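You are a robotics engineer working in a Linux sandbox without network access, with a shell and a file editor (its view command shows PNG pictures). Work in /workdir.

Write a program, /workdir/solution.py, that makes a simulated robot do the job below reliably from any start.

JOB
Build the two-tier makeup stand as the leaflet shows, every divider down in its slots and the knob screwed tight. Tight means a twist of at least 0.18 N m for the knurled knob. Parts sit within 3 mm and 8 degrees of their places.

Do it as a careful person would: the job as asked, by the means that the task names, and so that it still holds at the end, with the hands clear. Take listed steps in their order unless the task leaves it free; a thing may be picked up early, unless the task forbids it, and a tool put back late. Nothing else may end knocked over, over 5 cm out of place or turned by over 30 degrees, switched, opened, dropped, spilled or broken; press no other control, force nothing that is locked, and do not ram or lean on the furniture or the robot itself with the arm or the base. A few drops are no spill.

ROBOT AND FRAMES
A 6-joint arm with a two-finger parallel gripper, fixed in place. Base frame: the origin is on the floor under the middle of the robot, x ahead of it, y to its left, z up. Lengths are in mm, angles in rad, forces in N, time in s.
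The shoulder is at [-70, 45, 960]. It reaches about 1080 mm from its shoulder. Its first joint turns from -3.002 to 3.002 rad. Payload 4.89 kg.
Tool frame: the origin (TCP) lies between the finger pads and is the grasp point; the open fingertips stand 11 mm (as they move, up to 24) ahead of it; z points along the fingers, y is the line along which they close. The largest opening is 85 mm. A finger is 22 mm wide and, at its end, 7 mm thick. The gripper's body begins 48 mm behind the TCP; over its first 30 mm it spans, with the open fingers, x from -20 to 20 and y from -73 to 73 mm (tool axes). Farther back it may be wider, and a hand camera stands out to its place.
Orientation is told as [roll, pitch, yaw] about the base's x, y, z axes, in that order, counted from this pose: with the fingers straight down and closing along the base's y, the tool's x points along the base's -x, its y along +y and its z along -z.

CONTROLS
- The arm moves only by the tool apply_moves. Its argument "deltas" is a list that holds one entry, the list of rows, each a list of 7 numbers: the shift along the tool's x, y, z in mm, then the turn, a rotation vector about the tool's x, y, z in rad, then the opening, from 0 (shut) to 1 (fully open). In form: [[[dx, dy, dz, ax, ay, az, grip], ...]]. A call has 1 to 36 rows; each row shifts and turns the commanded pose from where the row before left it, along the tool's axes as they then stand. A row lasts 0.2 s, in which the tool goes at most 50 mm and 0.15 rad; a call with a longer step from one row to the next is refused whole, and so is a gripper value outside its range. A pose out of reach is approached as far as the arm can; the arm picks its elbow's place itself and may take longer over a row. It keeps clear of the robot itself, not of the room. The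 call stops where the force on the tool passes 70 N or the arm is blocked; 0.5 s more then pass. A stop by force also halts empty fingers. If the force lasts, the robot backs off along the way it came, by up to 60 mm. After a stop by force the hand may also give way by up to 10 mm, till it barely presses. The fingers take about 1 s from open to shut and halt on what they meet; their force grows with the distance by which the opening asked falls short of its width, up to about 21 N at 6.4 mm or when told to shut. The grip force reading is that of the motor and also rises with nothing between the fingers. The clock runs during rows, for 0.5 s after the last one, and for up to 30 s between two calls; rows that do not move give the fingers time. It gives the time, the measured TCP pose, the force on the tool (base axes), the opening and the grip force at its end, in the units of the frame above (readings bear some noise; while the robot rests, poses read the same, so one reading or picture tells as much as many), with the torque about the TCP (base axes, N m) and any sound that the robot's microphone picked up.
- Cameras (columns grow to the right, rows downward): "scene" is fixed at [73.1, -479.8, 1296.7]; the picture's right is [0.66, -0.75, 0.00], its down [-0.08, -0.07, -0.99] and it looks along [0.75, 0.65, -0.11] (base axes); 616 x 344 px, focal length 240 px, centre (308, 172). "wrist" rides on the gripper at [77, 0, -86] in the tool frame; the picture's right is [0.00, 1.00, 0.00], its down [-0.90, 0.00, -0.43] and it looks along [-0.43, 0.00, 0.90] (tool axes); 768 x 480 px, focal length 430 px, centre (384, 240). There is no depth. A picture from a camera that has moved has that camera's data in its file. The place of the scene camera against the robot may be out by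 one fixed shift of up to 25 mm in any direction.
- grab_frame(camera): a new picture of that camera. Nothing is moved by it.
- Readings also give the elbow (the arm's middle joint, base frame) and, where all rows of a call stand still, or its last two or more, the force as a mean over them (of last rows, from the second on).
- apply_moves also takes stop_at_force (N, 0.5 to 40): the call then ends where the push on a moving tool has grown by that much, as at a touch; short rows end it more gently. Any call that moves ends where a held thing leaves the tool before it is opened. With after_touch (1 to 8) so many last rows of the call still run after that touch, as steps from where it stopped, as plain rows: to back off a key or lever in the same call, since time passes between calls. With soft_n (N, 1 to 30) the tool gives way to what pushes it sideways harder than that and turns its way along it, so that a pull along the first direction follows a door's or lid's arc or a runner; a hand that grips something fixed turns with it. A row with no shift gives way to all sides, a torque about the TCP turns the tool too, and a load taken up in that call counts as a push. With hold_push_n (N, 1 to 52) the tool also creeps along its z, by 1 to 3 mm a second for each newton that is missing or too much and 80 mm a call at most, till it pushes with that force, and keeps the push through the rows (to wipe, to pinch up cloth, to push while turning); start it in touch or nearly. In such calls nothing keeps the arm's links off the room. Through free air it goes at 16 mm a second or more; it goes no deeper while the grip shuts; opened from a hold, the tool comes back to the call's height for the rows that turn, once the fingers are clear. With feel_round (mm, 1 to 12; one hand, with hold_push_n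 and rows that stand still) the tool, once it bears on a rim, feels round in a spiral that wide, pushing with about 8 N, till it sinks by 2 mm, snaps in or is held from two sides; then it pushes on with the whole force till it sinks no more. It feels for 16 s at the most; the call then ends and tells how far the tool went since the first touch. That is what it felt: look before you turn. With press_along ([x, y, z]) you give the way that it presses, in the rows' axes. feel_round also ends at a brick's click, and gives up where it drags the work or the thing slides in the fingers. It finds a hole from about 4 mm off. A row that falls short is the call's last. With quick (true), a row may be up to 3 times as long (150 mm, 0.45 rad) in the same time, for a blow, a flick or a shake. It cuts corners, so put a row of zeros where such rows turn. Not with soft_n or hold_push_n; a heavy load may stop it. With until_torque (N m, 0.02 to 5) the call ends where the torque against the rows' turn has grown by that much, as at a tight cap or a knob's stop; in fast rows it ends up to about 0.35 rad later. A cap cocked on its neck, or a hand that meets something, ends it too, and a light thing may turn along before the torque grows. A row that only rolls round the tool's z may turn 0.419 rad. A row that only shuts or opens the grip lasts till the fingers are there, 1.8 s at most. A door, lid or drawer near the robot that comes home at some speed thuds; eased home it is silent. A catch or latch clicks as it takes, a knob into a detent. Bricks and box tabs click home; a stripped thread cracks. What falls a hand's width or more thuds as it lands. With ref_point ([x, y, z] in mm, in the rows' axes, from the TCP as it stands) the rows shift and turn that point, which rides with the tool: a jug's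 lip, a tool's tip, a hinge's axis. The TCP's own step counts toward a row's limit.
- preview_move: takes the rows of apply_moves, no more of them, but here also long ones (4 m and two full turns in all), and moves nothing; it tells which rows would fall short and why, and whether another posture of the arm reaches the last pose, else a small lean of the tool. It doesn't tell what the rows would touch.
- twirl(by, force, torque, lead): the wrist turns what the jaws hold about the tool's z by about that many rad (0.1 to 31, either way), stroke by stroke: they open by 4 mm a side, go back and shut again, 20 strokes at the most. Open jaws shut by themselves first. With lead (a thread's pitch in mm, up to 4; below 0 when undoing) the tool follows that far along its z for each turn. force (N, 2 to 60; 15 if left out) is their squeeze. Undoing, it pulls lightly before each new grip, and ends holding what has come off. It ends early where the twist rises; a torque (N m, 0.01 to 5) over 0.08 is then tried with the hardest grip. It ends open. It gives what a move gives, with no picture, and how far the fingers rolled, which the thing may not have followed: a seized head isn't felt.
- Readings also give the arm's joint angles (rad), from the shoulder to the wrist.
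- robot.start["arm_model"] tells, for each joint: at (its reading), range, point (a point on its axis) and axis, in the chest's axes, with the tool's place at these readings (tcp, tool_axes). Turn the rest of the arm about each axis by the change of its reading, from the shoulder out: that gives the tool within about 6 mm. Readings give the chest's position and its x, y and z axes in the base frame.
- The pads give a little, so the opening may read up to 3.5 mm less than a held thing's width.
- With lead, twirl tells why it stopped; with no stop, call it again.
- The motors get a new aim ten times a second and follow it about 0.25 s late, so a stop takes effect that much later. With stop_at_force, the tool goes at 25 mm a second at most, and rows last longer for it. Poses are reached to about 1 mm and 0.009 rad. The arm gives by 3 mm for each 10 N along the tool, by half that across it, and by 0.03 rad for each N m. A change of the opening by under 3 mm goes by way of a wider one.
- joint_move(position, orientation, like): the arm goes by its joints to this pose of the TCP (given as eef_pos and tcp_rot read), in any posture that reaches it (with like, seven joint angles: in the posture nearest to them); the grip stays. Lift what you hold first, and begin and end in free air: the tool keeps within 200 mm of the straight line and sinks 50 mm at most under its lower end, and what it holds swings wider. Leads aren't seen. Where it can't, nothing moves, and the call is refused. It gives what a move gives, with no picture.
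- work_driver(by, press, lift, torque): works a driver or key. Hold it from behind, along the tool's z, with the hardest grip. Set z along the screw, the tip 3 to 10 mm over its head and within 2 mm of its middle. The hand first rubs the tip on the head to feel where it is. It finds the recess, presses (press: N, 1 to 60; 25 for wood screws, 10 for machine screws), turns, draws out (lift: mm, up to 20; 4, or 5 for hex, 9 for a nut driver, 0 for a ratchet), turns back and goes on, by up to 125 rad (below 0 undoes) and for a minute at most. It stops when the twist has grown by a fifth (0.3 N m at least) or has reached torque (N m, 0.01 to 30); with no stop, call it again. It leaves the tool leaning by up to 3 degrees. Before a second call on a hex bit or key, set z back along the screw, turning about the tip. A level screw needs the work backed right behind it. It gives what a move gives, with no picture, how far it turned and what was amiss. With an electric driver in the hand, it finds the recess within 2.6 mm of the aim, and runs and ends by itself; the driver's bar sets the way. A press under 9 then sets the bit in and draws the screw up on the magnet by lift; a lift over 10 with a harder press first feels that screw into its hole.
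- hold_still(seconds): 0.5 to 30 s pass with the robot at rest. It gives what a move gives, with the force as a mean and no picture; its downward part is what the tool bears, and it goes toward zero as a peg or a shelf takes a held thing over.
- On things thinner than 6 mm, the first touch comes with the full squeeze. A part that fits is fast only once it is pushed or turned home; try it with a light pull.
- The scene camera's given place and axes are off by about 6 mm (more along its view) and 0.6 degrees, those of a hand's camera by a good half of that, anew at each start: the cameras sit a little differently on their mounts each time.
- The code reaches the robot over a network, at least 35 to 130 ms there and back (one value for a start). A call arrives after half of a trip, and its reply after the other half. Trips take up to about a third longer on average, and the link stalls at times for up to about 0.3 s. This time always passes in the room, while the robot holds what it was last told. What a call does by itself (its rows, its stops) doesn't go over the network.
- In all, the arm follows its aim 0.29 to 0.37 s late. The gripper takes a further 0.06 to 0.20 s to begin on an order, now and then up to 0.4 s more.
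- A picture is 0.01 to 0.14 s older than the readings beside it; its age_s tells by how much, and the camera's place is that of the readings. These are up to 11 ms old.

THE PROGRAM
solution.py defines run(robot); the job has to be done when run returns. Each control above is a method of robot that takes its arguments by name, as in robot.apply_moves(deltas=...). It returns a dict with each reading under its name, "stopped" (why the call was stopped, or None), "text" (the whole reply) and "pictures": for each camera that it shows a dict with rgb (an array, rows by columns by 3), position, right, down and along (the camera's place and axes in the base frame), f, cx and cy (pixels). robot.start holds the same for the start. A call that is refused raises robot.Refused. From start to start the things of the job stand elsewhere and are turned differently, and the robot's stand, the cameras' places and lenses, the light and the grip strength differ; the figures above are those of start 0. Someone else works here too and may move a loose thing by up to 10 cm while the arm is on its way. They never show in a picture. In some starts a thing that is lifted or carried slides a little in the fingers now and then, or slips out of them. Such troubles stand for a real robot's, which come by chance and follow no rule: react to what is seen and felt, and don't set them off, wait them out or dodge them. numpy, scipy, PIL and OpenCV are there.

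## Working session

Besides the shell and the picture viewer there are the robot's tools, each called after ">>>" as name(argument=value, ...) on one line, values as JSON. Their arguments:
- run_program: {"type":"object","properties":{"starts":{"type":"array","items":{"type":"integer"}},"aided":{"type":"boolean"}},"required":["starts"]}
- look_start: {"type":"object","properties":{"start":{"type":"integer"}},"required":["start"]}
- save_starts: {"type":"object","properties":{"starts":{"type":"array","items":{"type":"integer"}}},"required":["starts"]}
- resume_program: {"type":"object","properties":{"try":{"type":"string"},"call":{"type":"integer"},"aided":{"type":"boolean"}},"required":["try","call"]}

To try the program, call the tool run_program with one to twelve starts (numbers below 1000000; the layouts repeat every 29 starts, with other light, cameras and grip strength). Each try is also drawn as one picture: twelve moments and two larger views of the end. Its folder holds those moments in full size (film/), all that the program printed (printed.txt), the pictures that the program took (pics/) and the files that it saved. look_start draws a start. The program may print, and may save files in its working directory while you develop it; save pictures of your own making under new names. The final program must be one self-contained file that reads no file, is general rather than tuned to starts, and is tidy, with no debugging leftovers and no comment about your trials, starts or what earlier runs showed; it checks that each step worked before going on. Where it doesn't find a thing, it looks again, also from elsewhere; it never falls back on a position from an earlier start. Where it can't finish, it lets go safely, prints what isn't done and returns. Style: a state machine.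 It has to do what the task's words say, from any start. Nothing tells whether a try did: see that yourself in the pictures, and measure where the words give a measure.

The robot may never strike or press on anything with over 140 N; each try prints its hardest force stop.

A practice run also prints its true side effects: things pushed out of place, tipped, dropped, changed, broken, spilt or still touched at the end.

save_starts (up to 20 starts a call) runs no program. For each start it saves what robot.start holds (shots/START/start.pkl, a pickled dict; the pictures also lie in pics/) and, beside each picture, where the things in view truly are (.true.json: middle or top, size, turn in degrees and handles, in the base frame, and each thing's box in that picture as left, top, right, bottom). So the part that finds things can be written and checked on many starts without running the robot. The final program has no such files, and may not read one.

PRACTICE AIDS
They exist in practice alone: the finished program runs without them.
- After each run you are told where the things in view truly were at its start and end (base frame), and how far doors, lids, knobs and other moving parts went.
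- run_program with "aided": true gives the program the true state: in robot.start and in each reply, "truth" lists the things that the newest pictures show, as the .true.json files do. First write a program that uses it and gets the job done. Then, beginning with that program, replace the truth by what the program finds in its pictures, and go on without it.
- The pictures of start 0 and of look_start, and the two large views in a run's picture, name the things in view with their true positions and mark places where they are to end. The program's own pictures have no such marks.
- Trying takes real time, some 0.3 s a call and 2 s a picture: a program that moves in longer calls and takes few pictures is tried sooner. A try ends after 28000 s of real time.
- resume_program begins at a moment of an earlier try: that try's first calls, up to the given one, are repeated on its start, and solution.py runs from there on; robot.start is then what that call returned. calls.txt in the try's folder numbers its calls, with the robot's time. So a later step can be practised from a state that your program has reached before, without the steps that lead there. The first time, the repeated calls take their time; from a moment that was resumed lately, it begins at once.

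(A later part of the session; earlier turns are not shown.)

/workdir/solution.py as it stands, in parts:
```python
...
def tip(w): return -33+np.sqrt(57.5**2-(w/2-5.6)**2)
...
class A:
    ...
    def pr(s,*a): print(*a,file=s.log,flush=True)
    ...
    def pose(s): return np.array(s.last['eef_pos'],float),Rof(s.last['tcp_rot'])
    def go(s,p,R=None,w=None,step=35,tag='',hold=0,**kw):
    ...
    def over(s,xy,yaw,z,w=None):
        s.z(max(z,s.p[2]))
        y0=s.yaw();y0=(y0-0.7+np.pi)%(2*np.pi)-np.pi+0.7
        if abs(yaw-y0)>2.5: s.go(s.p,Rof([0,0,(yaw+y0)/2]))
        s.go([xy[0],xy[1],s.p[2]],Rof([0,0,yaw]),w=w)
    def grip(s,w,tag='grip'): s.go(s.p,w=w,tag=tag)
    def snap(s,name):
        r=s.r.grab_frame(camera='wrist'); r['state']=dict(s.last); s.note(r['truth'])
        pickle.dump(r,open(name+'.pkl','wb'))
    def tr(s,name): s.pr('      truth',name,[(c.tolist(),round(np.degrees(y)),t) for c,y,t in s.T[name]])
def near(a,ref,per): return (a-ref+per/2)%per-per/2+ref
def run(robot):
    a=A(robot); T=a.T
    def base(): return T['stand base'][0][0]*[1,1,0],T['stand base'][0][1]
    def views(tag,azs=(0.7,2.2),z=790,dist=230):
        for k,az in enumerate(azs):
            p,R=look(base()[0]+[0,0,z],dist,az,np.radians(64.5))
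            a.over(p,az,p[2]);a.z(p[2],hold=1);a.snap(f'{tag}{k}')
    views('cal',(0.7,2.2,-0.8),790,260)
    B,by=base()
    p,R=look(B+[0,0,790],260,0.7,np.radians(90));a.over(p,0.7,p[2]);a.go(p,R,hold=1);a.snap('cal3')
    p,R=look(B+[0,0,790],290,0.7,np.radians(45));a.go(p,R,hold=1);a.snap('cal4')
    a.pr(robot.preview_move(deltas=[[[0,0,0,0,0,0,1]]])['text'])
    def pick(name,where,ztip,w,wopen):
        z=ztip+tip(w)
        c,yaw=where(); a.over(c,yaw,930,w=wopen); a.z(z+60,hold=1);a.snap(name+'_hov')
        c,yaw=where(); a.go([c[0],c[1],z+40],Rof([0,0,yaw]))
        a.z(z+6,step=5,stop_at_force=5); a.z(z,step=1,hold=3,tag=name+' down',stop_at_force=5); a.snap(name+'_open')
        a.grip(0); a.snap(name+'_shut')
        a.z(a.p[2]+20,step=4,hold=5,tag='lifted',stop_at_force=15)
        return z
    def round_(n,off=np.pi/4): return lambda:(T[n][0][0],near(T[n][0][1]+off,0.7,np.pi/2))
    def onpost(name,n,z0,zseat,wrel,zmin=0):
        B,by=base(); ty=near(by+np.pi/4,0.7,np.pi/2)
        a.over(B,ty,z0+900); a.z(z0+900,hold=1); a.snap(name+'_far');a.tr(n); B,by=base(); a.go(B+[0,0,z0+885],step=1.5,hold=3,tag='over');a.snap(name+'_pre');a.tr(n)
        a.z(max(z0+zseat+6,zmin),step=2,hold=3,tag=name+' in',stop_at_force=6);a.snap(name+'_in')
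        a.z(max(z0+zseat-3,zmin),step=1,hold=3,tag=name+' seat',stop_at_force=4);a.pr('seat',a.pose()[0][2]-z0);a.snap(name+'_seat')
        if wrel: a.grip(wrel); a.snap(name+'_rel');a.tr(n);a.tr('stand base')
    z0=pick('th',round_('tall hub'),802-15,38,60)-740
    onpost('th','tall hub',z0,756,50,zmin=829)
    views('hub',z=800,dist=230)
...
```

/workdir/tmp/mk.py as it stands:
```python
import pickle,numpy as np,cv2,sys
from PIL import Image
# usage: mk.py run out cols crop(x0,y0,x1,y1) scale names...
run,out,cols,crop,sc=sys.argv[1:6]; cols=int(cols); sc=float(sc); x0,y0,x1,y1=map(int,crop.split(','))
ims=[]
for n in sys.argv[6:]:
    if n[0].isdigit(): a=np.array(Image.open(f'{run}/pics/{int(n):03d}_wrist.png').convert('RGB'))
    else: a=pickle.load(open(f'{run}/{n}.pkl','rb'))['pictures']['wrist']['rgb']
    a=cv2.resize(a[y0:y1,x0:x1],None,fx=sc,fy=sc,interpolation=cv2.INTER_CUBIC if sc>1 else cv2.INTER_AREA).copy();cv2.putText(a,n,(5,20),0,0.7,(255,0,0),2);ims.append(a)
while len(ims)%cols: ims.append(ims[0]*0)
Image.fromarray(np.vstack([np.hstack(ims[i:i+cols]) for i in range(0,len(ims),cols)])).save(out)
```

View /workdir/runs/011_start13/film.png

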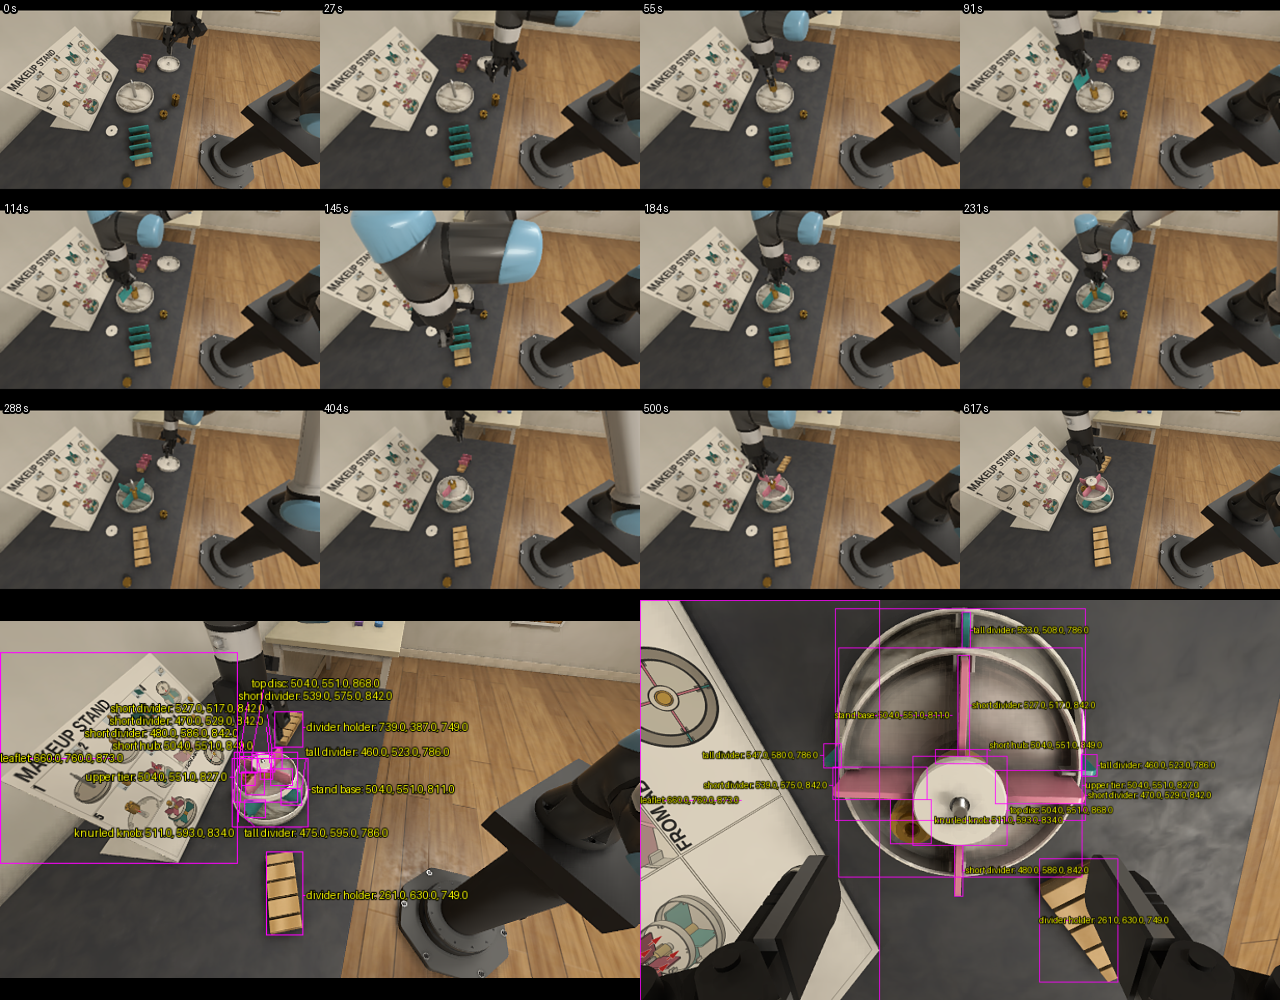

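```bash
cd /workdir; for s in 26 10; do echo == $s; sed 's/stopped in row \([0-9]*\).*/STOP \1/' runs/011_start$s/log.txt | grep -v '^[0-9]*  \[' | grep -v 'grip\|lifted\|stand base' | cut -c1-200 | tail -n 62; done
```

```text
== 26
every row is in reach
35 th down [253.   516.   809.92] err [ 0.   -0.2  -0.62] F [0.08, -0.21, 0.13] M [-0.02, 0.0, 0.01] w 60.2 0.1 None []
      truth tall hub [([430.0, 567.0, 930.0], 46, 0)]
48 over [430.   566.   954.92] err [ 0.4  -0.4   0.18] F [0.21, 0.11, -1.32] M [0.02, 0.02, 0.01] w 37.5 29.2 None []
      truth tall hub [([430.0, 566.0, 917.0], 46, 0)]
58 th in [430.   566.   831.92] err [-0.1   0.   35.88] F [-1.5, 3.4, -2.1] M [0.06, 0.0, -0.01] w 37.5 29.8 STOP 9
60 th seat [430. 566. 829.] err [ 0.1  0.1 36.7] F [-1.6, 0.1, -1.9] M [0.0, 0.01, 0.02] w 37.5 28.9 STOP 6
seat 795.7831867860838
      truth tall hub [([430.0, 566.0, 787.0], 46, 0)]
81 td0 down [231.12 757.15 810.39] err [ 0.48 -0.35  0.01] F [-0.04, 0.11, -0.01] M [0.02, -0.02, -0.02] w 22.4 0.0 None []
96 over [459.13 537.87 884.39] err [ 0.37 -0.47  0.01] F [0.2, -0.12, -0.48] M [0.0, 0.01, 0.0] w 3.7 26.0 None []
      truth tall divider [([468.0, 529.0, 850.0], -44, 0)]
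   try -1.5 lat -1.14 -> -0.93 rad 0.86 z -2.39 [0.16, -0.1, -0.34] [-0.03, -0.03, 0.01]
   try -1 lat -1.64 -> -1.08 rad 0.85 z -2.99 [-0.1, 0.17, -0.23] [0.01, 0.02, 0.0]
   try -0.5 lat -0.86 -> 0.20 rad 0.45 z -3.29 [-0.24, 0.04, -0.47] [-0.01, 0.0, -0.01]
   try 0 lat -0.01 -> 0.20 rad 0.45 z -2.69 [0.21, 0.06, -0.04] [-0.05, -0.04, -0.03]
   try 0.5 lat -0.22 -> 0.06 rad 0.45 z -2.19 [0.23, -0.03, -0.09] [0.01, -0.03, 0.01]
   try 1 lat -0.16 -> -0.02 rad 1.08 z -2.59 [-0.09, -0.11, -0.16] [-0.02, 0.02, 0.02]
   try 1.5 lat 1.33 -> 1.42 rad -0.31 z -2.69 [-0.08, -0.32, -0.14] [-0.02, 0.04, -0.02]
   try 0 lat 0.26 -> 0.41 rad 0.81 z -2.99 [0.02, 0.06, -0.29] [0.02, 0.03, 0.02]
132 mid [459.13 537.87 838.39] err [ 0.57 -0.87  0.61] F [-0.13, 0.27, -0.44] M [-0.01, -0.03, -0.02] w 3.7 26.4 None []
136 seat [459.13 537.87 817.39] err [ 0.57 -0.57  3.41] F [-0.92, -2.12, 6.5] M [0.02, 0.04, 0.03] w 3.7 25.9 STOP 16
floor 756.4128063066331
      truth tall divider [([468.0, 529.0, 786.0], -44, 0)]
153 td1 down [267.12 751.15 810.39] err [ 0.28 -0.35  0.21] F [-0.32, 0.04, -0.13] M [0.0, -0.01, -0.02] w 21.9 0.0 None []
166 over [458.13 595.13 884.39] err [ 1.57 -1.23  0.01] F [0.13, -0.01, -0.07] M [0.01, 0.04, 0.0] w 4.0 26.7 None []
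      truth tall divider [([468.0, 529.0, 786.0], -44, 0), ([468.0, 603.0, 850.0], 46, 0), ([340.0, 751.0, 776.0], 81, 0)]
   try 0 lat -2.20 -> -0.71 rad 0.08 z -3.69 [-0.17, 0.06, -0.63] [0.01, 0.02, 0.04]
172 mid [458.13 595.13 838.39] err [ 0.77 -0.13 -0.29] F [-0.01, 0.07, -0.26] M [0.03, 0.02, -0.01] w 4.0 26.2 None []
176 seat [458.13 595.13 817.39] err [ 0.27 -0.23  3.21] F [-1.89, 0.92, 5.61] M [0.03, 0.02, 0.05] w 4.0 25.7 STOP 16
floor 756.2128063066332
      truth tall divider [([468.0, 529.0, 786.0], -44, 0), ([467.0, 604.0, 786.0], 46, 0), ([305.0, 757.0, 776.0], 81, 0), ([340.0, 751.0, 776.0], 81, 0)]
191 td2 down [305.88 768.85 810.39] err [0.52 0.85 0.41] F [0.18, 0.11, 0.01] M [-0.01, 0.02, 0.02] w 22.0 0.0 None []
205 over [400.87 594.13 884.39] err [ 0.53 -0.33 -0.89] F [-0.12, 0.0, 0.18] M [0.0, -0.01, -0.01] w 4.1 26.1 None []
      truth tall divider [([467.0, 604.0, 786.0], 46, 0), ([393.0, 602.0, 845.0], -44, 4)]
   try 0 lat 0.13 -> 0.20 rad -0.55 z 1.11 [-0.3, 0.2, 0.6] [-0.02, -0.02, 0.02]
   try 0.5 lat 0.20 -> 0.27 rad -0.62 z 1.01 [-1.0, -0.2, 0.0] [-0.01, -0.01, -0.02]
   try -0.5 lat 0.27 -> 0.27 rad -0.48 z 1.01 [1.0, -0.1, 0.5] [0.01, -0.03, 0.02]
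   try 1 lat 1.05 -> 1.27 rad -0.35 z 1.01 [0.4, 0.2, 0.1] [-0.06, 0.02, -0.01]
   try -1 lat -0.64 -> -0.57 rad -0.32 z 1.11 [0.5, -0.6, -0.1] [-0.01, 0.0, 0.01]
   try 0 lat 0.41 -> 0.41 rad -0.90 z 1.21 [0.2, 0.1, 0.3] [0.01, -0.02, -0.01]
   try 0.5 lat 0.47 -> 0.33 rad -1.11 z 1.11 [0.0, 0.1, 0.9] [-0.01, -0.02, 0.01]
   try -0.5 lat -0.50 -> 0.65 rad 0.58 z -0.39 [-0.4, 0.8, 0.0] [0.03, 0.03, -0.02]
   try 1 lat 2.11 -> 2.18 rad -0.44 z 1.71 [0.3, 0.0, 0.2] [-0.02, -0.01, 0.02]
   try -1 lat -0.01 -> -0.72 rad -0.74 z 1.31 [-0.2, 0.2, 0.8] [-0.01, -0.05, -0.02]
   try 0 lat 0.20 -> 0.21 rad -0.26 z 1.11 [-0.5, 0.4, 0.4] [0.02, -0.01, 0.0]
   try 0 lat 0.42 -> 0.29 rad 0.37 z -0.39 [-1.1, 0.5, -0.8] [-0.01, 0.06, -0.04]
== 10
207 over [452.58 465.63 884.39] err [-0.88 -0.43  0.01] F [-0.24, 0.06, -0.38] M [0.04, -0.03, -0.02] w 4.1 31.0 None []
      truth tall divider [([534.0, 421.0, 786.0], -29, 0), ([514.0, 492.0, 786.0], 61, 0), ([442.0, 471.0, 850.0], -29, 0), ([403.0, 655.0, 776.0], 40, 0)]
   try 0 lat -0.93 -> 0.03 rad -0.12 z -2.99 [-0.04, -0.14, 0.01] [0.01, 0.01, 0.02]
214 mid [452.58 465.63 838.39] err [-0.68 -0.43 -0.89] F [0.27, 0.35, -0.3] M [0.0, 0.03, -0.01] w 4.1 31.3 None []
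217 seat [452.58 465.63 817.39] err [ 0.12 -0.13  2.31] F [0.1, 0.0, 0.2] M [0.03, 0.0, -0.03] w 4.1 31.3 STOP 15
floor 755.3128063066332
      truth tall divider [([534.0, 421.0, 786.0], -29, 0), ([513.0, 492.0, 786.0], 61, 0), ([443.0, 471.0, 786.0], -29, 0), ([403.0, 655.0, 776.0], 40, 0)]
232 td3 down [412.19 662.71 810.39] err [-0.09  0.09 -0.99] F [-0.1, 0.07, -0.05] M [0.03, 0.0, 0.03] w 22.0 0.1 None []
245 over [468.37 410.58 884.39] err [-0.17 -0.18  0.11] F [0.08, -0.05, -0.02] M [-0.01, 0.0, 0.0] w 3.8 30.4 None []
      truth tall divider [([534.0, 421.0, 786.0], -29, 0), ([513.0, 492.0, 786.0], 61, 0), ([443.0, 471.0, 786.0], -29, 0), ([463.0, 400.0, 851.0], 61, 0)]
   try 0 lat -0.07 -> -0.25 rad 0.18 z -3.19 [-0.14, 0.05, -0.38] [0.01, -0.02, -0.03]
252 mid [468.37 410.58 838.39] err [0.53 0.12 0.31] F [-0.12, 0.23, -0.15] M [0.06, 0.02, -0.04] w 3.8 31.0 None []
255 seat [468.37 410.58 817.39] err [0.03 0.12 2.01] F [-0.8, 0.5, 0.5] M [0.0, 0.06, -0.07] w 3.8 30.7 STOP 15
floor 755.0128063066331
      truth tall divider [([534.0, 421.0, 786.0], -29, 0), ([513.0, 492.0, 786.0], 61, 0), ([443.0, 471.0, 786.0], -29, 0), ([463.0, 400.0, 786.0], 61, 0)]
281 ut down [603.   215.   771.25] err [-0.8  -0.4  -0.45] F [-0.07, -0.05, 0.05] M [0.06, 0.02, 0.04] w 44.2 0.2 None []
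      truth upper tier [([489.0, 445.0, 908.0], -29, 0)]
294 over [488.   446.   916.25] err [ 0.6  -1.5  -0.95] F [0.19, 0.07, -1.23] M [-0.01, -0.02, 0.02] w 23.8 34.8 None []
      truth upper tier [([489.0, 445.0, 893.0], -29, 0)]
298 ut in [488.   446.   855.25] err [-0.3  -0.1  33.75] F [-0.6, 1.3, -1.3] M [0.03, 0.06, 0.01] w 23.8 35.1 STOP 16
300 ut seat [488.   446.   846.25] err [-0.4   0.1  39.75] F [-0.1, -0.4, -2.0] M [0.01, 0.02, -0.03] w 23.8 34.5 STOP 6
seat 854.7541267862914
      truth upper tier [([488.0, 446.0, 827.0], -29, 0)]
319 sh down [720.   404.   772.92] err [-0.1   0.4  -0.22] F [-0.02, 0.04, -0.04] M [0.01, 0.0, 0.02] w 60.2 0.2 None []
      truth short hub [([488.0, 445.0, 914.0], -29, 0)]
332 over [488.   446.   917.92] err [ 0.3   0.   -0.12] F [0.01, 0.14, -0.62] M [-0.01, 0.0, 0.0] w 37.3 34.3 None []
      truth short hub [([488.0, 446.0, 900.0], -29, 0)]
338 sh in [488.   446.   873.92] err [ 0.    0.   -0.52] F [-0.14, 0.79, -0.47] M [0.0, -0.04, 0.02] w 37.3 34.1 None []
340 sh seat [488.   446.   864.92] err [0.1  0.   1.98] F [-0.5, 0.7, 0.9] M [0.01, 0.0, 0.01] w 37.3 34.3 STOP 10
seat 833.9831867860837
      truth short hub [([488.0, 446.0, 849.0], -29, 0)]
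364 sd0 down [759.82 337.38 790.39] err [-0.42 -0.68  0.21] F [-0.05, 0.19, -0.15] M [0.02, 0.01, 0.01] w 22.5 0.2 None []
377 over [522.55 426.85 911.39] err [ 0.05  0.45 -0.59] F [-0.04, 0.19, -0.16] M [-0.05, 0.03, 0.02] w 4.2 30.8 None []
      truth short divider [([524.0, 426.0, 886.0], -29, 1), ([790.0, 318.0, 766.0], 54, 0), ([819.0, 297.0, 766.0], 54, 0), ([849.0, 276.0, 766.0], 54, 0)]
   try 0 lat 0.51 -> -0.18 rad -0.64 z -3.39 [0.01, -0.47, 0.13] [-0.01, -0.01, -0.01]
382 mid [522.55 426.85 885.39] err [-0.05  0.55 -0.49] F [0.12, -0.09, 0.0] M [0.02, -0.01, 0.01] w 4.2 30.7 None []
386 seat [522.55 426.85 864.39] err [ 0.25 -0.25  1.91] F [-0.36, -0.37, 3.99] M [0.01, 0.12, -0.02] w 4.2 30.9 None []
floor 821.9128063066331
      truth short divider [([524.0, 426.0, 842.0], -29, 0), ([790.0, 318.0, 766.0], 54, 0), ([819.0, 297.0, 766.0], 54, 0), ([849.0, 276.0, 766.0], 54, 0)]
402 sd1 down [788.82 316.38 790.39] err [-0.02 -0.78  0.21] F [-0.12, 0.22, -0.07] M [0.01, -0.02, -0.01] w 22.1 0.0 None []
415 over [507.15 480.55 911.39] err [-0.25 -0.55 -0.59] F [-0.24, 0.14, -0.16] M [0.01, 0.0, 0.02] w 3.9 31.2 None []
      truth short divider [([524.0, 426.0, 842.0], -29, 0), ([508.0, 482.0, 887.0], 61, 0), ([819.0, 297.0, 766.0], 54, 0), ([848.0, 276.0, 766.0], 54, 0)]
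   try 0 lat 0.03 -> -0.39 rad -0.18 z -3.59 [0.05, 0.17, -0.26] [-0.04, 0.03, 0.04]
421 mid [507.15 480.55 885.39] err [ 0.45 -0.25 -1.09] F [0.01, -0.07, -0.33] M [-0.02, 0.01, 0.01] w 3.9 31.2 None []
425 seat [507.15 480.55 864.39] err [0.75 0.05 2.01] F [1.47, -0.5, 5.13] M [0.01, 0.0, 0.01] w 3.9 31.3 STOP 16
floor 822.0128063066331
      truth short divider [([524.0, 426.0, 842.0], -30, 0), ([509.0, 483.0, 842.0], 60, 0), ([819.0, 297.0, 766.0], 54, 0), ([848.0, 276.0, 766.0], 54, 0)]
440 sd2 down [820.18 298.62 790.39] err [-0.38 -2.82  0.01] F [-0.03, 0.05, 0.05] M [0.01, -0.01, -0.01] w 22.1 0.1 None []
453 over [453.45 465.15 911.39] err [ 1.35  0.65 -0.69] F [-0.01, -0.12, -0.14] M [-0.01, 0.0, -0.02] w 4.1 31.4 None []
      truth short divider [([524.0, 426.0, 842.0], -30, 0), ([509.0, 483.0, 842.0], 60, 0), ([456.0, 465.0, 886.0], -30, 0), ([849.0, 275.0, 766.0], 54, 0)]
   try 0 lat 1.09 -> 1.12 rad -0.69 z -0.89 [-0.9, 0.3, 0.0] [0.0, -0.02, 0.01]
   try 0.5 lat 1.04 -> 1.89 rad 0.19 z -1.09 [0.1, 0.3, 0.9] [-0.02, 0.02, 0.02]
   try -0.5 lat 0.26 -> 0.52 rad -0.22 z -0.89 [-0.52, 0.12, 3.17] [0.01, 0.02, 0.0]
   try 1 lat 2.17 -> 2.17 rad -0.11 z -0.89 [0.5, 0.7, 0.4] [-0.03, -0.02, 0.01]
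   try -1 lat 0.53 -> -0.57 rad 0.31 z -0.99 [0.0, 0.4, 0.2] [-0.03, 0.0, -0.03]
   try 0 lat 0.47 -> 0.26 rad -0.37 z -0.79 [0.5, -0.4, -0.1] [0.02, 0.03, -0.04]
   try 0.5 lat 0.48 -> 1.31 rad 0.21 z -0.99 [0.3, 0.3, 0.1] [0.02, -0.04, 0.0]
   try -0.5 lat -0.60 -> -0.29 rad 0.01 z -0.99 [0.7, -0.2, 0.0] [0.0, 0.01, -0.01]
   try 1 lat 1.13 -> 1.05 rad 0.07 z -0.79 [-0.7, -0.3, 0.2] [0.0, -0.03, 0.0]
   try -1 lat -0.33 -> -0.27 rad 0.59 z -1.09 [0.7, -0.5, -0.1] [-0.01, 0.02, 0.02]
   try 0 lat 0.14 -> 0.35 rad -0.32 z -0.79 [-0.6, 0.4, -0.1] [-0.02, -0.01, -0.01]
   try 0 lat 0.39 -> 0.62 rad -0.40 z -0.89 [-0.4, 0.1, 0.1] [0.02, -0.02, 0.01]
```

```bash
cd /workdir; python3 tmp/mk.py runs/011_start26 tmp/a.png 3 0,0,768,480 0.66 td0_hov td0_shut td0_pre td1_pre td2_pre td2_fail; python3 tmp/mk.py runs/011_start13 tmp/b.png 4 0,0,768,480 0.5 th_hov th_shut th_pre th_seat ut_hov ut_shut ut_pre sh_pre di_hov di_shut di_pre di_seat kn_hov kn_shut kn_pre tw0
```

```text
(no output)
```

View /workdir/tmp/a.png

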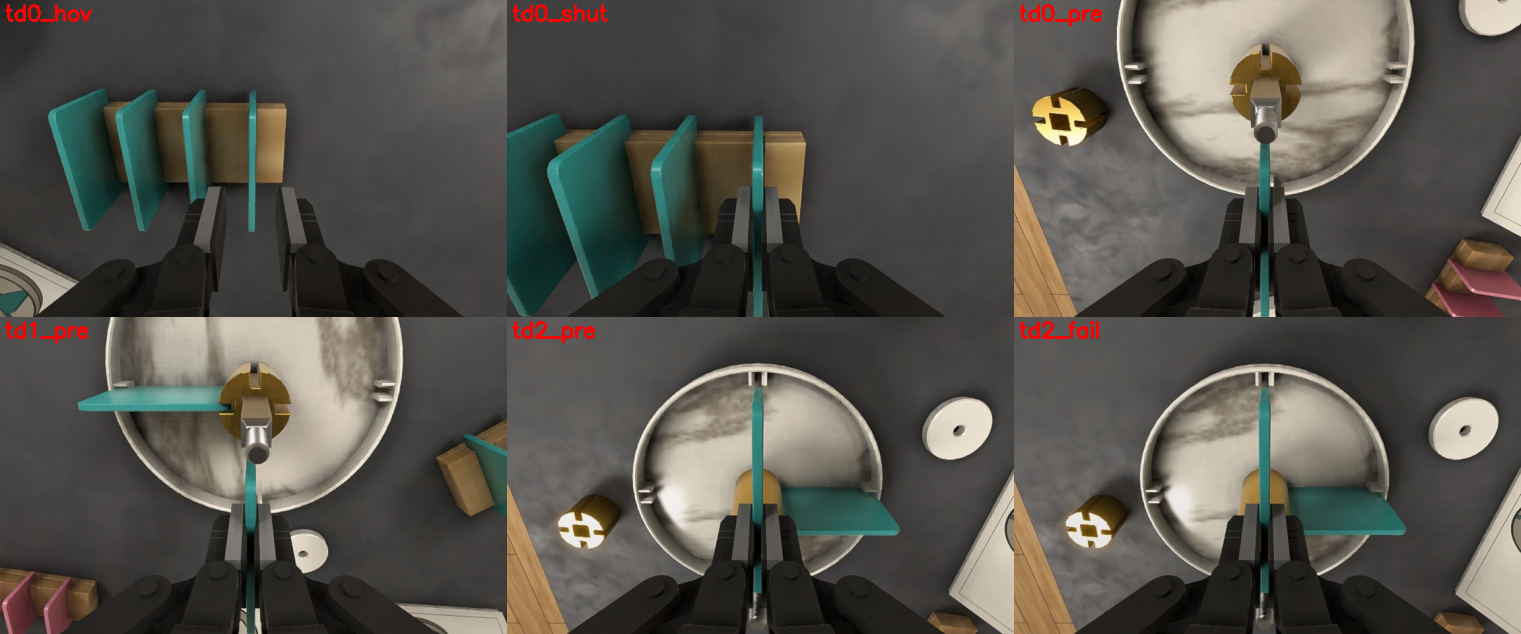

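View /workdir/tmp/b.png

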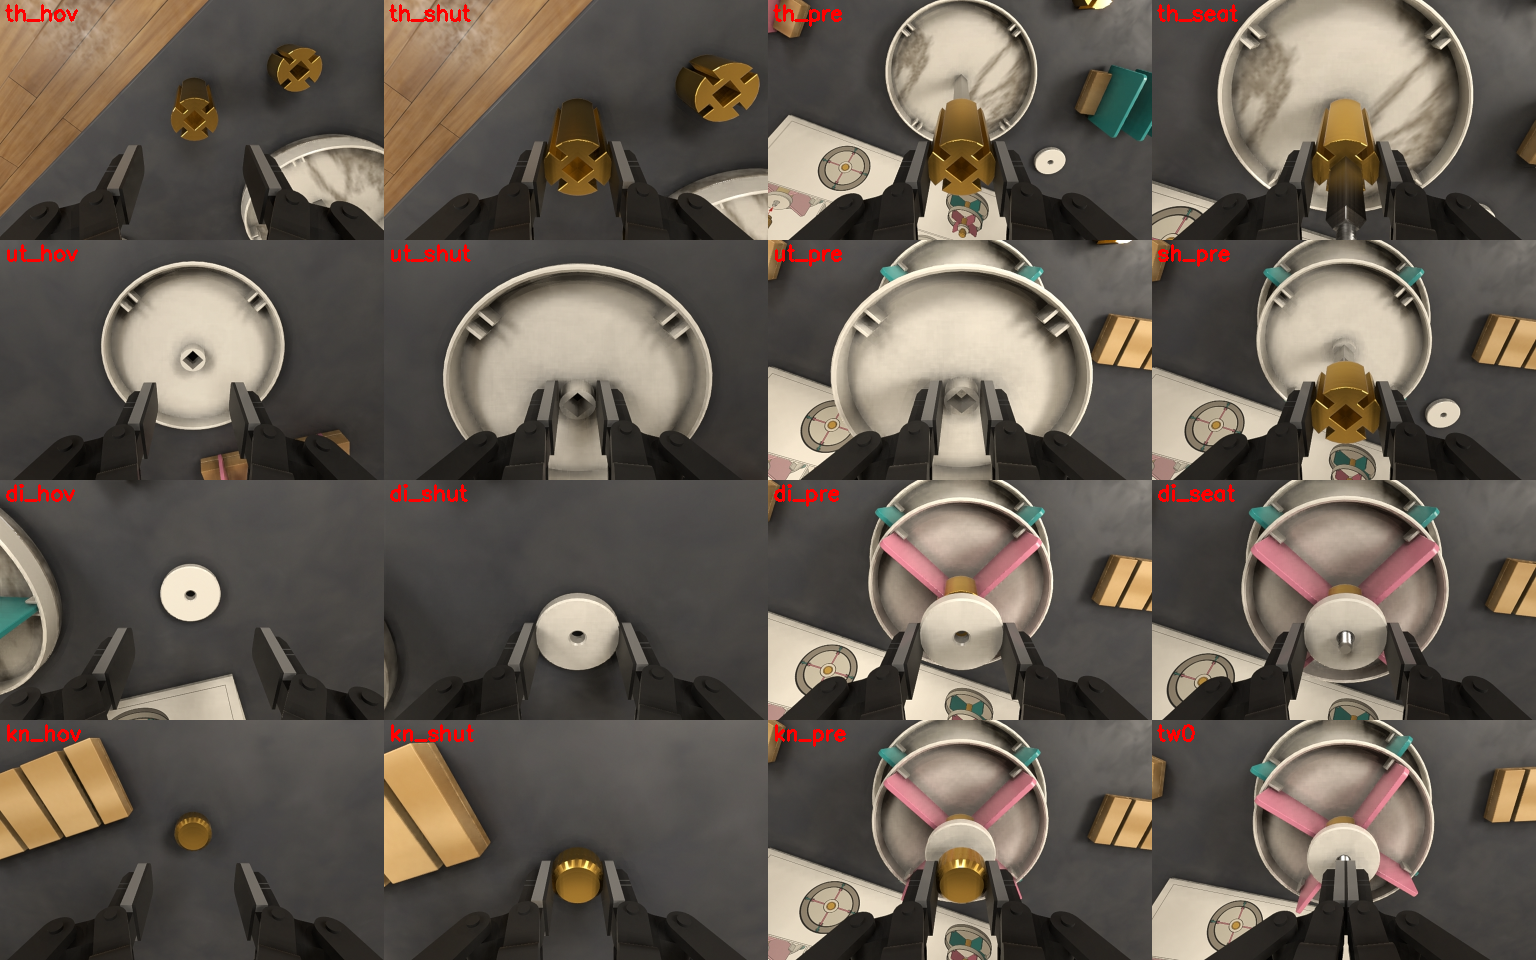

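```bash
cd /workdir; awk '$2>550' runs/011_start13/calls.txt | head -40; cp solution.py tmp/test1.py; python3 - <<'E'
s=open('tmp/test1.py').read()
s=s[:s.index('def run(robot)')]
s+='''
def run(robot):
    a=A(robot); T=a.T
    B=np.array([504.,551,0]); K=np.array([165.,726,0])
    def fix(p,tag=''):
        for i in range(4):
            e=a.pose()[0]-p
            if np.abs(e[:2]).max()<0.4: break
            a.p=a.p+e*0.7*[1,1,0]; a.go(p,step=1,hold=1)
        a.pr(tag,'fixed',a.pose()[0]-p,i)
    z=748+tip(30)
    a.over(K,0.7,940,w=50); a.z(z+40); a.z(z+5,step=5);a.z(z,step=1); fix(K+[0,0,z]); a.grip(0); z0=a.pose()[0][2]-740
    off=K-a.pose()[0]*[1,1,0]
    a.z(z+30,step=5); a.over(B,0.7,z0+900); a.z(z0+885,step=1.5); fix(B-off+[0,0,z0+885]); a.snap('kn_pre'); a.tr('knurled knob')
    for zz in (882,880,878,876,874,872):
        a.z(z0+zz,step=1,hold=3,tag='dn %d'%zz); a.pr('   knob z',a.pose()[0][2]-z0)
        if a.last['mean force'][2]>4: break
    a.snap('kn_seat'); a.tr('knurled knob')
    for i in range(5):
        a.last=robot.twirl(by=[3,6,12,20,20][i],force=15,torque=0.25,lead=1.25);a.pr(a.last['text']);a.snap('tw%d'%i);a.tr('knurled knob');a.tr('stand base')
        if a.last['stopped']:break
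'''
open('solution.py','w').write(s)
E
```

```text
409 550.6 s apply_moves
410 551.9 s apply_moves
411 552.7 s apply_moves
412 554.4 s apply_moves
413 555.4 s apply_moves
414 555.5 s grab_frame
415 556.3 s apply_moves
416 560.0 s apply_moves
417 562.3 s apply_moves
418 562.4 s grab_frame
419 563.2 s apply_moves
420 565.2 s apply_moves
421 567.7 s apply_moves
422 567.7 s grab_frame
423 569.6 s apply_moves
424 569.7 s grab_frame
425 572.3 s apply_moves
426 573.8 s apply_moves
427 576.6 s apply_moves
428 577.7 s apply_moves
429 577.7 s grab_frame
430 581.0 s apply_moves
431 581.0 s grab_frame
432 582.4 s apply_moves
433 582.5 s grab_frame
434 583.8 s apply_moves
435 583.9 s grab_frame
436 605.5 s twirl
437 605.5 s grab_frame
438 606.4 s apply_moves
439 608.4 s apply_moves
440 609.3 s apply_moves
441 610.7 s apply_moves
442 611.8 s apply_moves
443 611.8 s grab_frame
444 612.7 s apply_moves
445 615.5 s apply_moves
446 616.6 s apply_moves
447 616.6 s grab_frame
```

>>> resume_program(try="011_start13", call=414, aided=true)

```text
start 13: the program ran to its end; ended at 756 s after 27 calls; force stops 0; side effects: none; picture: runs/012_start13/film.png
truly, at the start (base frame, mm): stand base middle [504.0, 551.0, 811.0], turned 124.0 degrees; tall hub middle [370.0, 388.0, 771.0], turned 47.0 degrees; short hub middle [334.0, 479.0, 755.0], turned -39.0 degrees; upper tier middle [661.0, 246.0, 749.0], turned -18.0 degrees; tall divider middle [210.0, 647.0, 776.0], turned 71.0 degrees; tall divider middle [244.0, 635.0, 776.0], turned 71.0 degrees; tall divider middle [278.0, 623.0, 776.0], turned 71.0 degrees; tall divider middle [312.0, 611.0, 776.0], turned 71.0 degrees; short divider middle [703.0, 425.0, 766.0], turned 43.0 degrees; short divider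 middle [728.0, 399.0, 766.0], turned 43.0 degrees; short divider middle [752.0, 373.0, 766.0], turned 43.0 degrees; short divider middle [777.0, 347.0, 766.0], turned 43.0 degrees; top disc middle [385.0, 719.0, 744.0], turned -8.0 degrees; knurled knob middle [165.0, 726.0, 752.0], turned 8.0 degrees; divider holder middle [740.0, 386.0, 749.0], turned -47.0 degrees; divider holder middle [261.0, 629.0, 749.0], turned -19.0 degrees
truly, at the end (base frame, mm): stand base middle [504.0, 551.0, 811.0], turned 124.0 degrees; short hub middle [504.0, 552.0, 849.0], turned 34.0 degrees; upper tier middle [504.0, 552.0, 827.0], turned 34.0 degrees; tall divider middle [475.0, 595.0, 786.0], turned 124.0 degrees; tall divider middle [460.0, 523.0, 786.0], turned 34.0 degrees; tall divider middle [533.0, 508.0, 786.0], turned 124.0 degrees; short divider middle [480.0, 587.0, 842.0], turned 124.0 degrees; short divider middle [469.0, 529.0, 842.0], turned 35.0 degrees; short divider middle [526.0, 517.0, 842.0], turned 123.0 degrees; short divider middle [538.0, 575.0, 842.0], turned 34.0 degrees; top disc middle [504.0, 551.0, 868.0], turned 33.0 degrees; knurled knob middle [504.0, 551.0, 885.0], turned -30.0 degrees; leaflet middle [660.0, 760.0, 873.0], turned -37.0 degrees; divider holder middle [261.0, 630.0, 749.0], turned -19.0 degrees; divider holder middle [739.0, 387.0, 749.0], turned -47.0 degrees
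```

```bash
cd /workdir; grep -v '^elbow\|^chest\|^joint' runs/012_start13/log.txt | cut -c1-240
```

```text
 fixed [-0.2   0.5   0.57] 3
570 grip [165.   726.   771.73] err [-0.2   0.5   0.57] F [-0.27, -0.02, 0.29] M [0.02, 0.01, 0.0] w 30.0 35.1 None []
 fixed [0.  0.4 0.1] 0
      truth knurled knob [([504.0, 552.0, 898.0], 8, 0)]
581 dn 882 [504.  551.  914.3] err [-0.3  0.9  0.6] F [0.35, 0.3, -0.52] M [-0.02, 0.0, 0.0] w 30.0 34.6 None []
   knob z 882.6
583 dn 880 [504.  551.  912.3] err [0.1 0.6 0.7] F [1.84, -1.1, -0.11] M [0.01, -0.06, 0.01] w 30.0 35.5 None []
   knob z 880.7
584 dn 878 [504.  551.  910.3] err [0.1 0.6 2.7] F [1.93, -2.18, 4.12] M [0.0, 0.03, 0.0] w 30.0 34.8 None []
   knob z 880.7
      truth knurled knob [([504.0, 551.0, 893.0], 7, 0)]
clock: 601.5
eef_pos: [503.8, 551.6, 912.1]
tcp_rot: [0.002, 0.0, -0.208]
ft_force: [0.3, 0.2, -0.3]
mean force: [-0.03, -0.11, -0.2]
moment: [0.02, -0.01, -0.02]
opening: 44.7
grasp_force: 0.2
fingers rolled: 3.002
strokes: 3
      truth knurled knob [([504.0, 551.0, 892.0], -165, 0)]
      truth stand base [([504.0, 551.0, 811.0], 124, 0)]
clock: 631.2
eef_pos: [503.7, 551.6, 911.1]
tcp_rot: [0.002, 0.004, 0.077]
ft_force: [-0.5, 0.4, 0.5]
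mean force: [-0.22, 0.12, 0.04]
moment: [0.03, 0.01, 0.02]
opening: 44.7
grasp_force: 0.0
fingers rolled: 6.004
strokes: 4
      truth knurled knob [([504.0, 551.0, 891.0], -148, 0)]
      truth stand base [([504.0, 551.0, 811.0], 124, 0)]
clock: 682.7
eef_pos: [504.2, 551.4, 909.2]
tcp_rot: [0.005, 0.009, 0.646]
ft_force: [0.2, 0.7, -0.4]
mean force: [0.11, -0.15, -0.09]
moment: [0.0, 0.0, 0.02]
opening: 44.7
grasp_force: 0.1
fingers rolled: 12.008
strokes: 6
      truth knurled knob [([504.0, 551.0, 889.0], -116, 0)]
      truth stand base [([504.0, 551.0, 811.0], 124, 0)]
clock: 756.3
eef_pos: [504.2, 551.5, 908.6]
tcp_rot: [0.002, 0.01, 0.284]
ft_force: [1.0, 0.8, -0.1]
mean force: [0.17, 0.18, 0.03]
moment: [-0.02, -0.04, 0.0]
opening: 44.7
grasp_force: 0.1
fingers rolled: 16.947
strokes: 8
stopped: the twist at the wrist rose to the torque asked for
      truth knurled knob [([504.0, 551.0, 885.0], -30, 0)]
      truth stand base [([504.0, 551.0, 811.0], 124, 0)]
```

View /workdir/runs/012_start13/film.png

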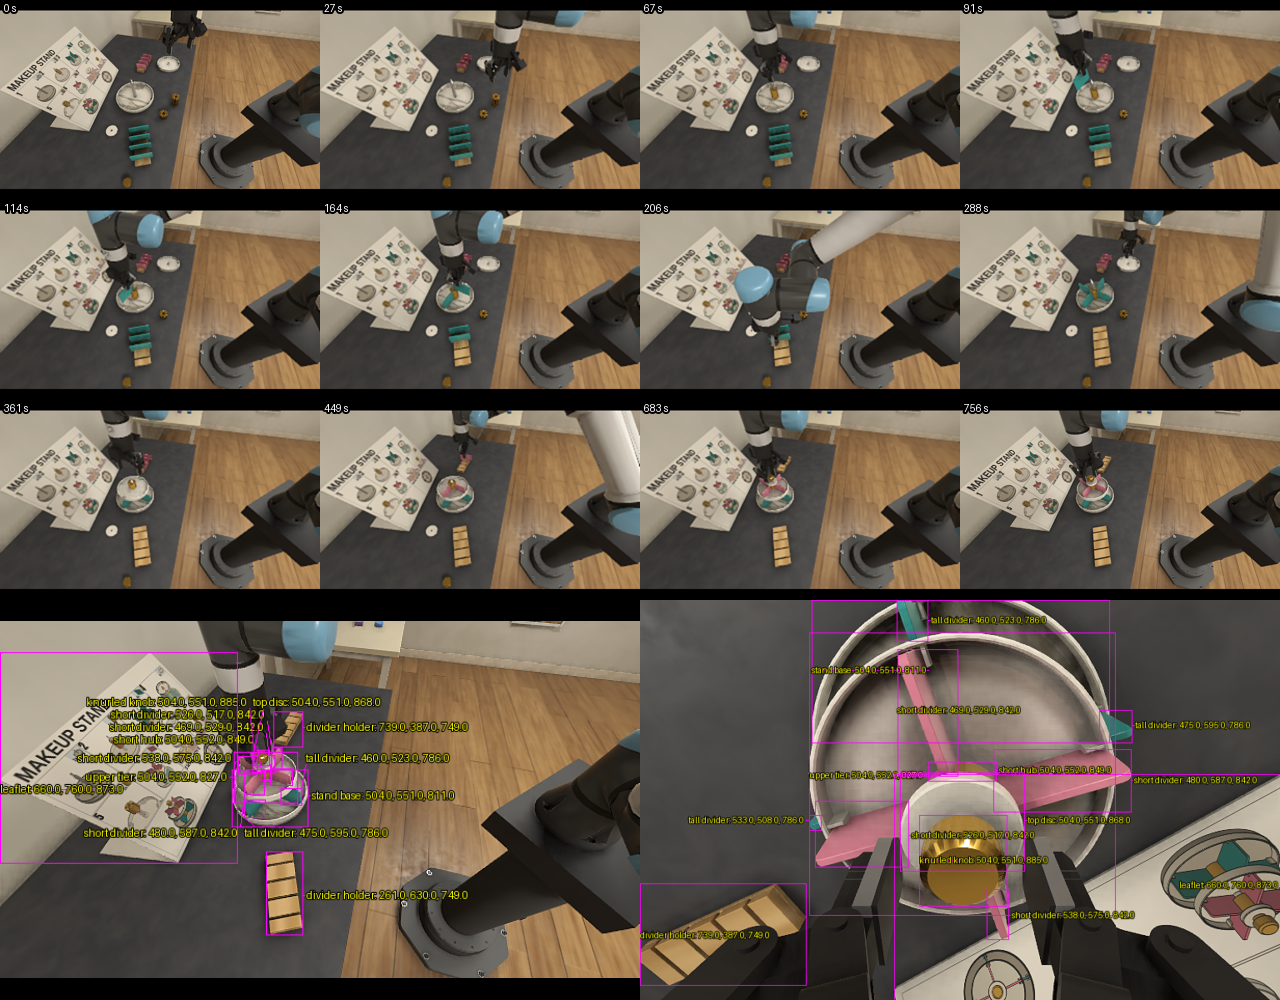

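```bash
cd /workdir; tail -5 runs/012_start13/calls.txt; python3 - <<'E'
s=open('tmp/test1.py').read()
s=s[:s.index('def run(robot)')]
s+='''
def run(robot):
    a=A(robot); T=a.T; a.g=45/85
    a.z(904,step=1); a.grip(0); a.snap('g')
    for i in range(26):
        a.last=robot.apply_moves(deltas=[[[0,0,0,0,0,0.02,0]]+[[0]*7]*2])
        if i%3==2: a.snap('s')
        a.pr(i,a.last['tcp_rot'],a.last['moment'],a.last['mean force'],a.last['opening'],[round(np.degrees(T[n][0][1])) for n in ('knurled knob','stand base','top disc','upper tier')],[l for l in a.last['text'].split('\\n') if 'sound' in l or 'hear' in l])
    a.p,a.R=a.pose(); a.grip(45)
    for tq in (0.3,0.4,0.6):
        a.last=robot.twirl(by=1.5,force=15,torque=tq,lead=1.25);a.snap('s');a.pr(tq,a.last['text'].split('grasp_force')[1][-200:],[round(np.degrees(T[n][0][1])) for n in ('knurled knob','stand base','top disc','upper tier')])
'''
open('solution.py','w').write(s)
E
```

```text
437 631.2 s grab_frame
438 682.7 s twirl
439 682.8 s grab_frame
440 756.3 s twirl
441 756.4 s grab_frame
```

>>> resume_program(try="012_start13", call=441, aided=true)

```text
start 13: the program ran to its end; ended at 828 s after 44 calls; force stops 0; side effects: none; picture: runs/013_start13/film.png
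truly, at the start (base frame, mm): stand base middle [504.0, 551.0, 811.0], turned 124.0 degrees; tall hub middle [370.0, 388.0, 771.0], turned 47.0 degrees; short hub middle [334.0, 479.0, 755.0], turned -39.0 degrees; upper tier middle [661.0, 246.0, 749.0], turned -18.0 degrees; tall divider middle [210.0, 647.0, 776.0], turned 71.0 degrees; tall divider middle [244.0, 635.0, 776.0], turned 71.0 degrees; tall divider middle [278.0, 623.0, 776.0], turned 71.0 degrees; tall divider middle [312.0, 611.0, 776.0], turned 71.0 degrees; short divider middle [703.0, 425.0, 766.0], turned 43.0 degrees; short divider middle [728.0, 399.0, 766.0], turned 43.0 degrees; short divider middle [752.0, 373.0, 766.0], turned 43.0 degrees; short divider middle [777.0, 347.0, 766.0], turned 43.0 degrees; top disc middle [385.0, 719.0, 744.0], turned -8.0 degrees; knurled knob middle [165.0, 726.0, 752.0], turned 8.0 degrees; divider holder middle [740.0, 386.0, 749.0], turned -47.0 degrees; divider holder middle [261.0, 629.0, 749.0], turned -19.0 degrees
truly, at the end (base frame, mm): stand base middle [504.0, 551.0, 811.0], turned 124.0 degrees; short hub middle [504.0, 552.0, 849.0], turned 34.0 degrees; upper tier middle [504.0, 552.0, 827.0], turned 34.0 degrees; tall divider middle [475.0, 595.0, 786.0], turned 124.0 degrees; tall divider middle [460.0, 523.0, 786.0], turned 34.0 degrees; tall divider middle [547.0, 580.0, 786.0], turned 34.0 degrees; short divider middle [480.0, 587.0, 842.0], turned 124.0 degrees; short divider middle [469.0, 529.0, 842.0], turned 34.0 degrees; short divider middle [526.0, 517.0, 842.0], turned 123.0 degrees; short divider middle [538.0, 575.0, 842.0], turned 34.0 degrees; top disc middle [504.0, 551.0, 868.0], turned 33.0 degrees; knurled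 knob middle [504.0, 551.0, 885.0], turned -35.0 degrees; leaflet middle [660.0, 760.0, 873.0], turned -37.0 degrees; divider holder middle [261.0, 630.0, 749.0], turned -19.0 degrees; divider holder middle [739.0, 387.0, 749.0], turned -47.0 degrees
```

```bash
cd /workdir; cat runs/013_start13/log.txt | cut -c1-240
```

```text
760 grip [504.2 551.5 904. ] err [ 0.5 -0.2  0.5] F [-0.13, 1.41, 0.17] M [0.15, -0.03, 0.05] w 28.8 34.7 None []
0 [0.004, 0.011, 0.273] [-0.01, 0.06, 0.22] [-0.18, 0.32, 0.4] 28.9 [-30, 124, 33, 34] []
1 [0.003, 0.01, 0.253] [-0.14, 0.09, 0.2] [0.1, -0.13, 0.12] 28.9 [-30, 124, 33, 34] []
2 [0.003, 0.01, 0.235] [-0.13, 0.03, 0.37] [0.0, -0.57, 0.08] 29.3 [-31, 124, 33, 34] []
3 [0.003, 0.011, 0.218] [0.05, -0.09, 0.37] [0.24, -0.07, 0.27] 29.3 [-31, 124, 33, 34] []
4 [0.004, 0.011, 0.201] [-0.18, -0.04, 0.46] [0.24, -0.58, 0.07] 29.3 [-31, 124, 33, 34] []
5 [0.004, 0.011, 0.176] [0.13, 0.06, 0.39] [0.21, -0.34, 0.52] 29.3 [-32, 124, 33, 34] []
6 [0.003, 0.01, 0.161] [0.15, -0.02, 0.41] [0.16, -0.32, 0.42] 29.3 [-32, 124, 33, 34] []
7 [0.003, 0.011, 0.138] [-0.09, 0.01, 0.47] [0.07, -0.15, 0.19] 29.6 [-32, 124, 33, 34] []
8 [0.003, 0.011, 0.119] [0.15, -0.01, 0.39] [-0.11, -0.02, 0.47] 29.6 [-33, 124, 33, 34] []
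9 [0.004, 0.009, 0.096] [-0.15, 0.04, 0.36] [0.08, -0.01, 0.13] 29.6 [-33, 124, 33, 34] []
10 [0.002, 0.011, 0.075] [0.14, -0.03, 0.36] [-0.15, 0.13, 0.15] 29.6 [-33, 124, 33, 34] []
11 [0.001, 0.011, 0.058] [0.22, -0.06, 0.25] [0.14, -0.3, 0.36] 29.6 [-33, 124, 33, 34] []
12 [0.002, 0.009, 0.033] [-0.1, 0.08, 0.2] [0.14, 0.22, 0.09] 29.6 [-33, 124, 33, 34] []
13 [0.001, 0.009, 0.016] [-0.2, 0.03, 0.3] [-0.15, -0.18, 0.61] 30.0 [-33, 124, 33, 34] []
14 [0.002, 0.009, -0.007] [-0.17, -0.01, 0.28] [0.16, -0.13, 0.12] 30.0 [-34, 124, 33, 34] []
15 [0.002, 0.009, -0.028] [-0.12, 0.01, 0.32] [0.12, -0.08, 0.44] 30.0 [-34, 124, 33, 34] []
16 [0.001, 0.009, -0.049] [0.07, -0.11, 0.28] [1.86, -1.33, 0.3] 30.0 [-34, 124, 33, 34] []
17 [0.002, 0.009, -0.07] [-0.08, 0.12, 0.13] [0.07, -0.53, 0.39] 30.0 [-34, 124, 33, 34] []
18 [0.002, 0.009, -0.089] [0.07, 0.08, 0.18] [0.05, -0.32, 0.1] 30.0 [-34, 124, 33, 34] []
19 [0.002, 0.009, -0.111] [-0.11, 0.07, 0.18] [0.16, -0.14, 0.09] 30.0 [-34, 124, 33, 34] []
20 [0.001, 0.009, -0.135] [0.05, -0.01, 0.23] [0.39, -0.19, 0.23] 30.0 [-34, 124, 33, 34] []
21 [0.002, 0.009, -0.148] [0.05, -0.01, 0.2] [0.03, 0.06, 0.11] 30.0 [-34, 124, 33, 34] []
22 [0.002, 0.009, -0.171] [0.07, -0.04, 0.13] [-0.26, -0.02, 0.11] 29.7 [-34, 124, 33, 34] []
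23 [0.002, 0.009, -0.196] [-0.09, -0.03, 0.17] [0.18, 0.13, 0.27] 29.7 [-34, 124, 33, 34] []
24 [0.0, 0.009, -0.209] [-0.08, 0.04, 0.14] [0.27, 0.07, 0.13] 29.7 [-34, 124, 33, 34] []
25 [0.0, 0.011, -0.236] [0.11, -0.04, 0.1] [-0.15, -0.14, 0.27] 29.7 [-34, 124, 33, 34] []
794 grip [503.9 551.4 904.1] err [0. 0. 0.] F [-0.08, 0.04, -0.27] M [0.03, -0.01, -0.04] w 45.7 0.1 None []
0.3 1306.0]
chest position: [-0.2, 0.0, 960.0]
chest axes: [[1.0, 0.0, 0.0], [0.0, 1.0, 0.0], [0.0, 0.0, 1.0]]
fingers rolled: 0.017
strokes: 2
stopped: the twist at the wrist rose to the torque asked for [-34, 124, 33, 34]
0.4 , 1310.4]
chest position: [-0.2, 0.0, 960.0]
chest axes: [[1.0, 0.0, 0.0], [0.0, 1.0, 0.0], [0.0, 0.0, 1.0]]
fingers rolled: 0.0
strokes: 2
stopped: the twist at the wrist rose to the torque asked for [-34, 124, 33, 34]
0.6 .604, 0.0, 1.396, 1.991, 1.562, 2.566]
elbow: [239.5, 160.5, 1309.7]
chest position: [-0.2, 0.0, 960.0]
chest axes: [[1.0, 0.0, 0.0], [0.0, 1.0, 0.0], [0.0, 0.0, 1.0]]
fingers rolled: 1.501
strokes: 2 [-35, 124, 33, 34]
```

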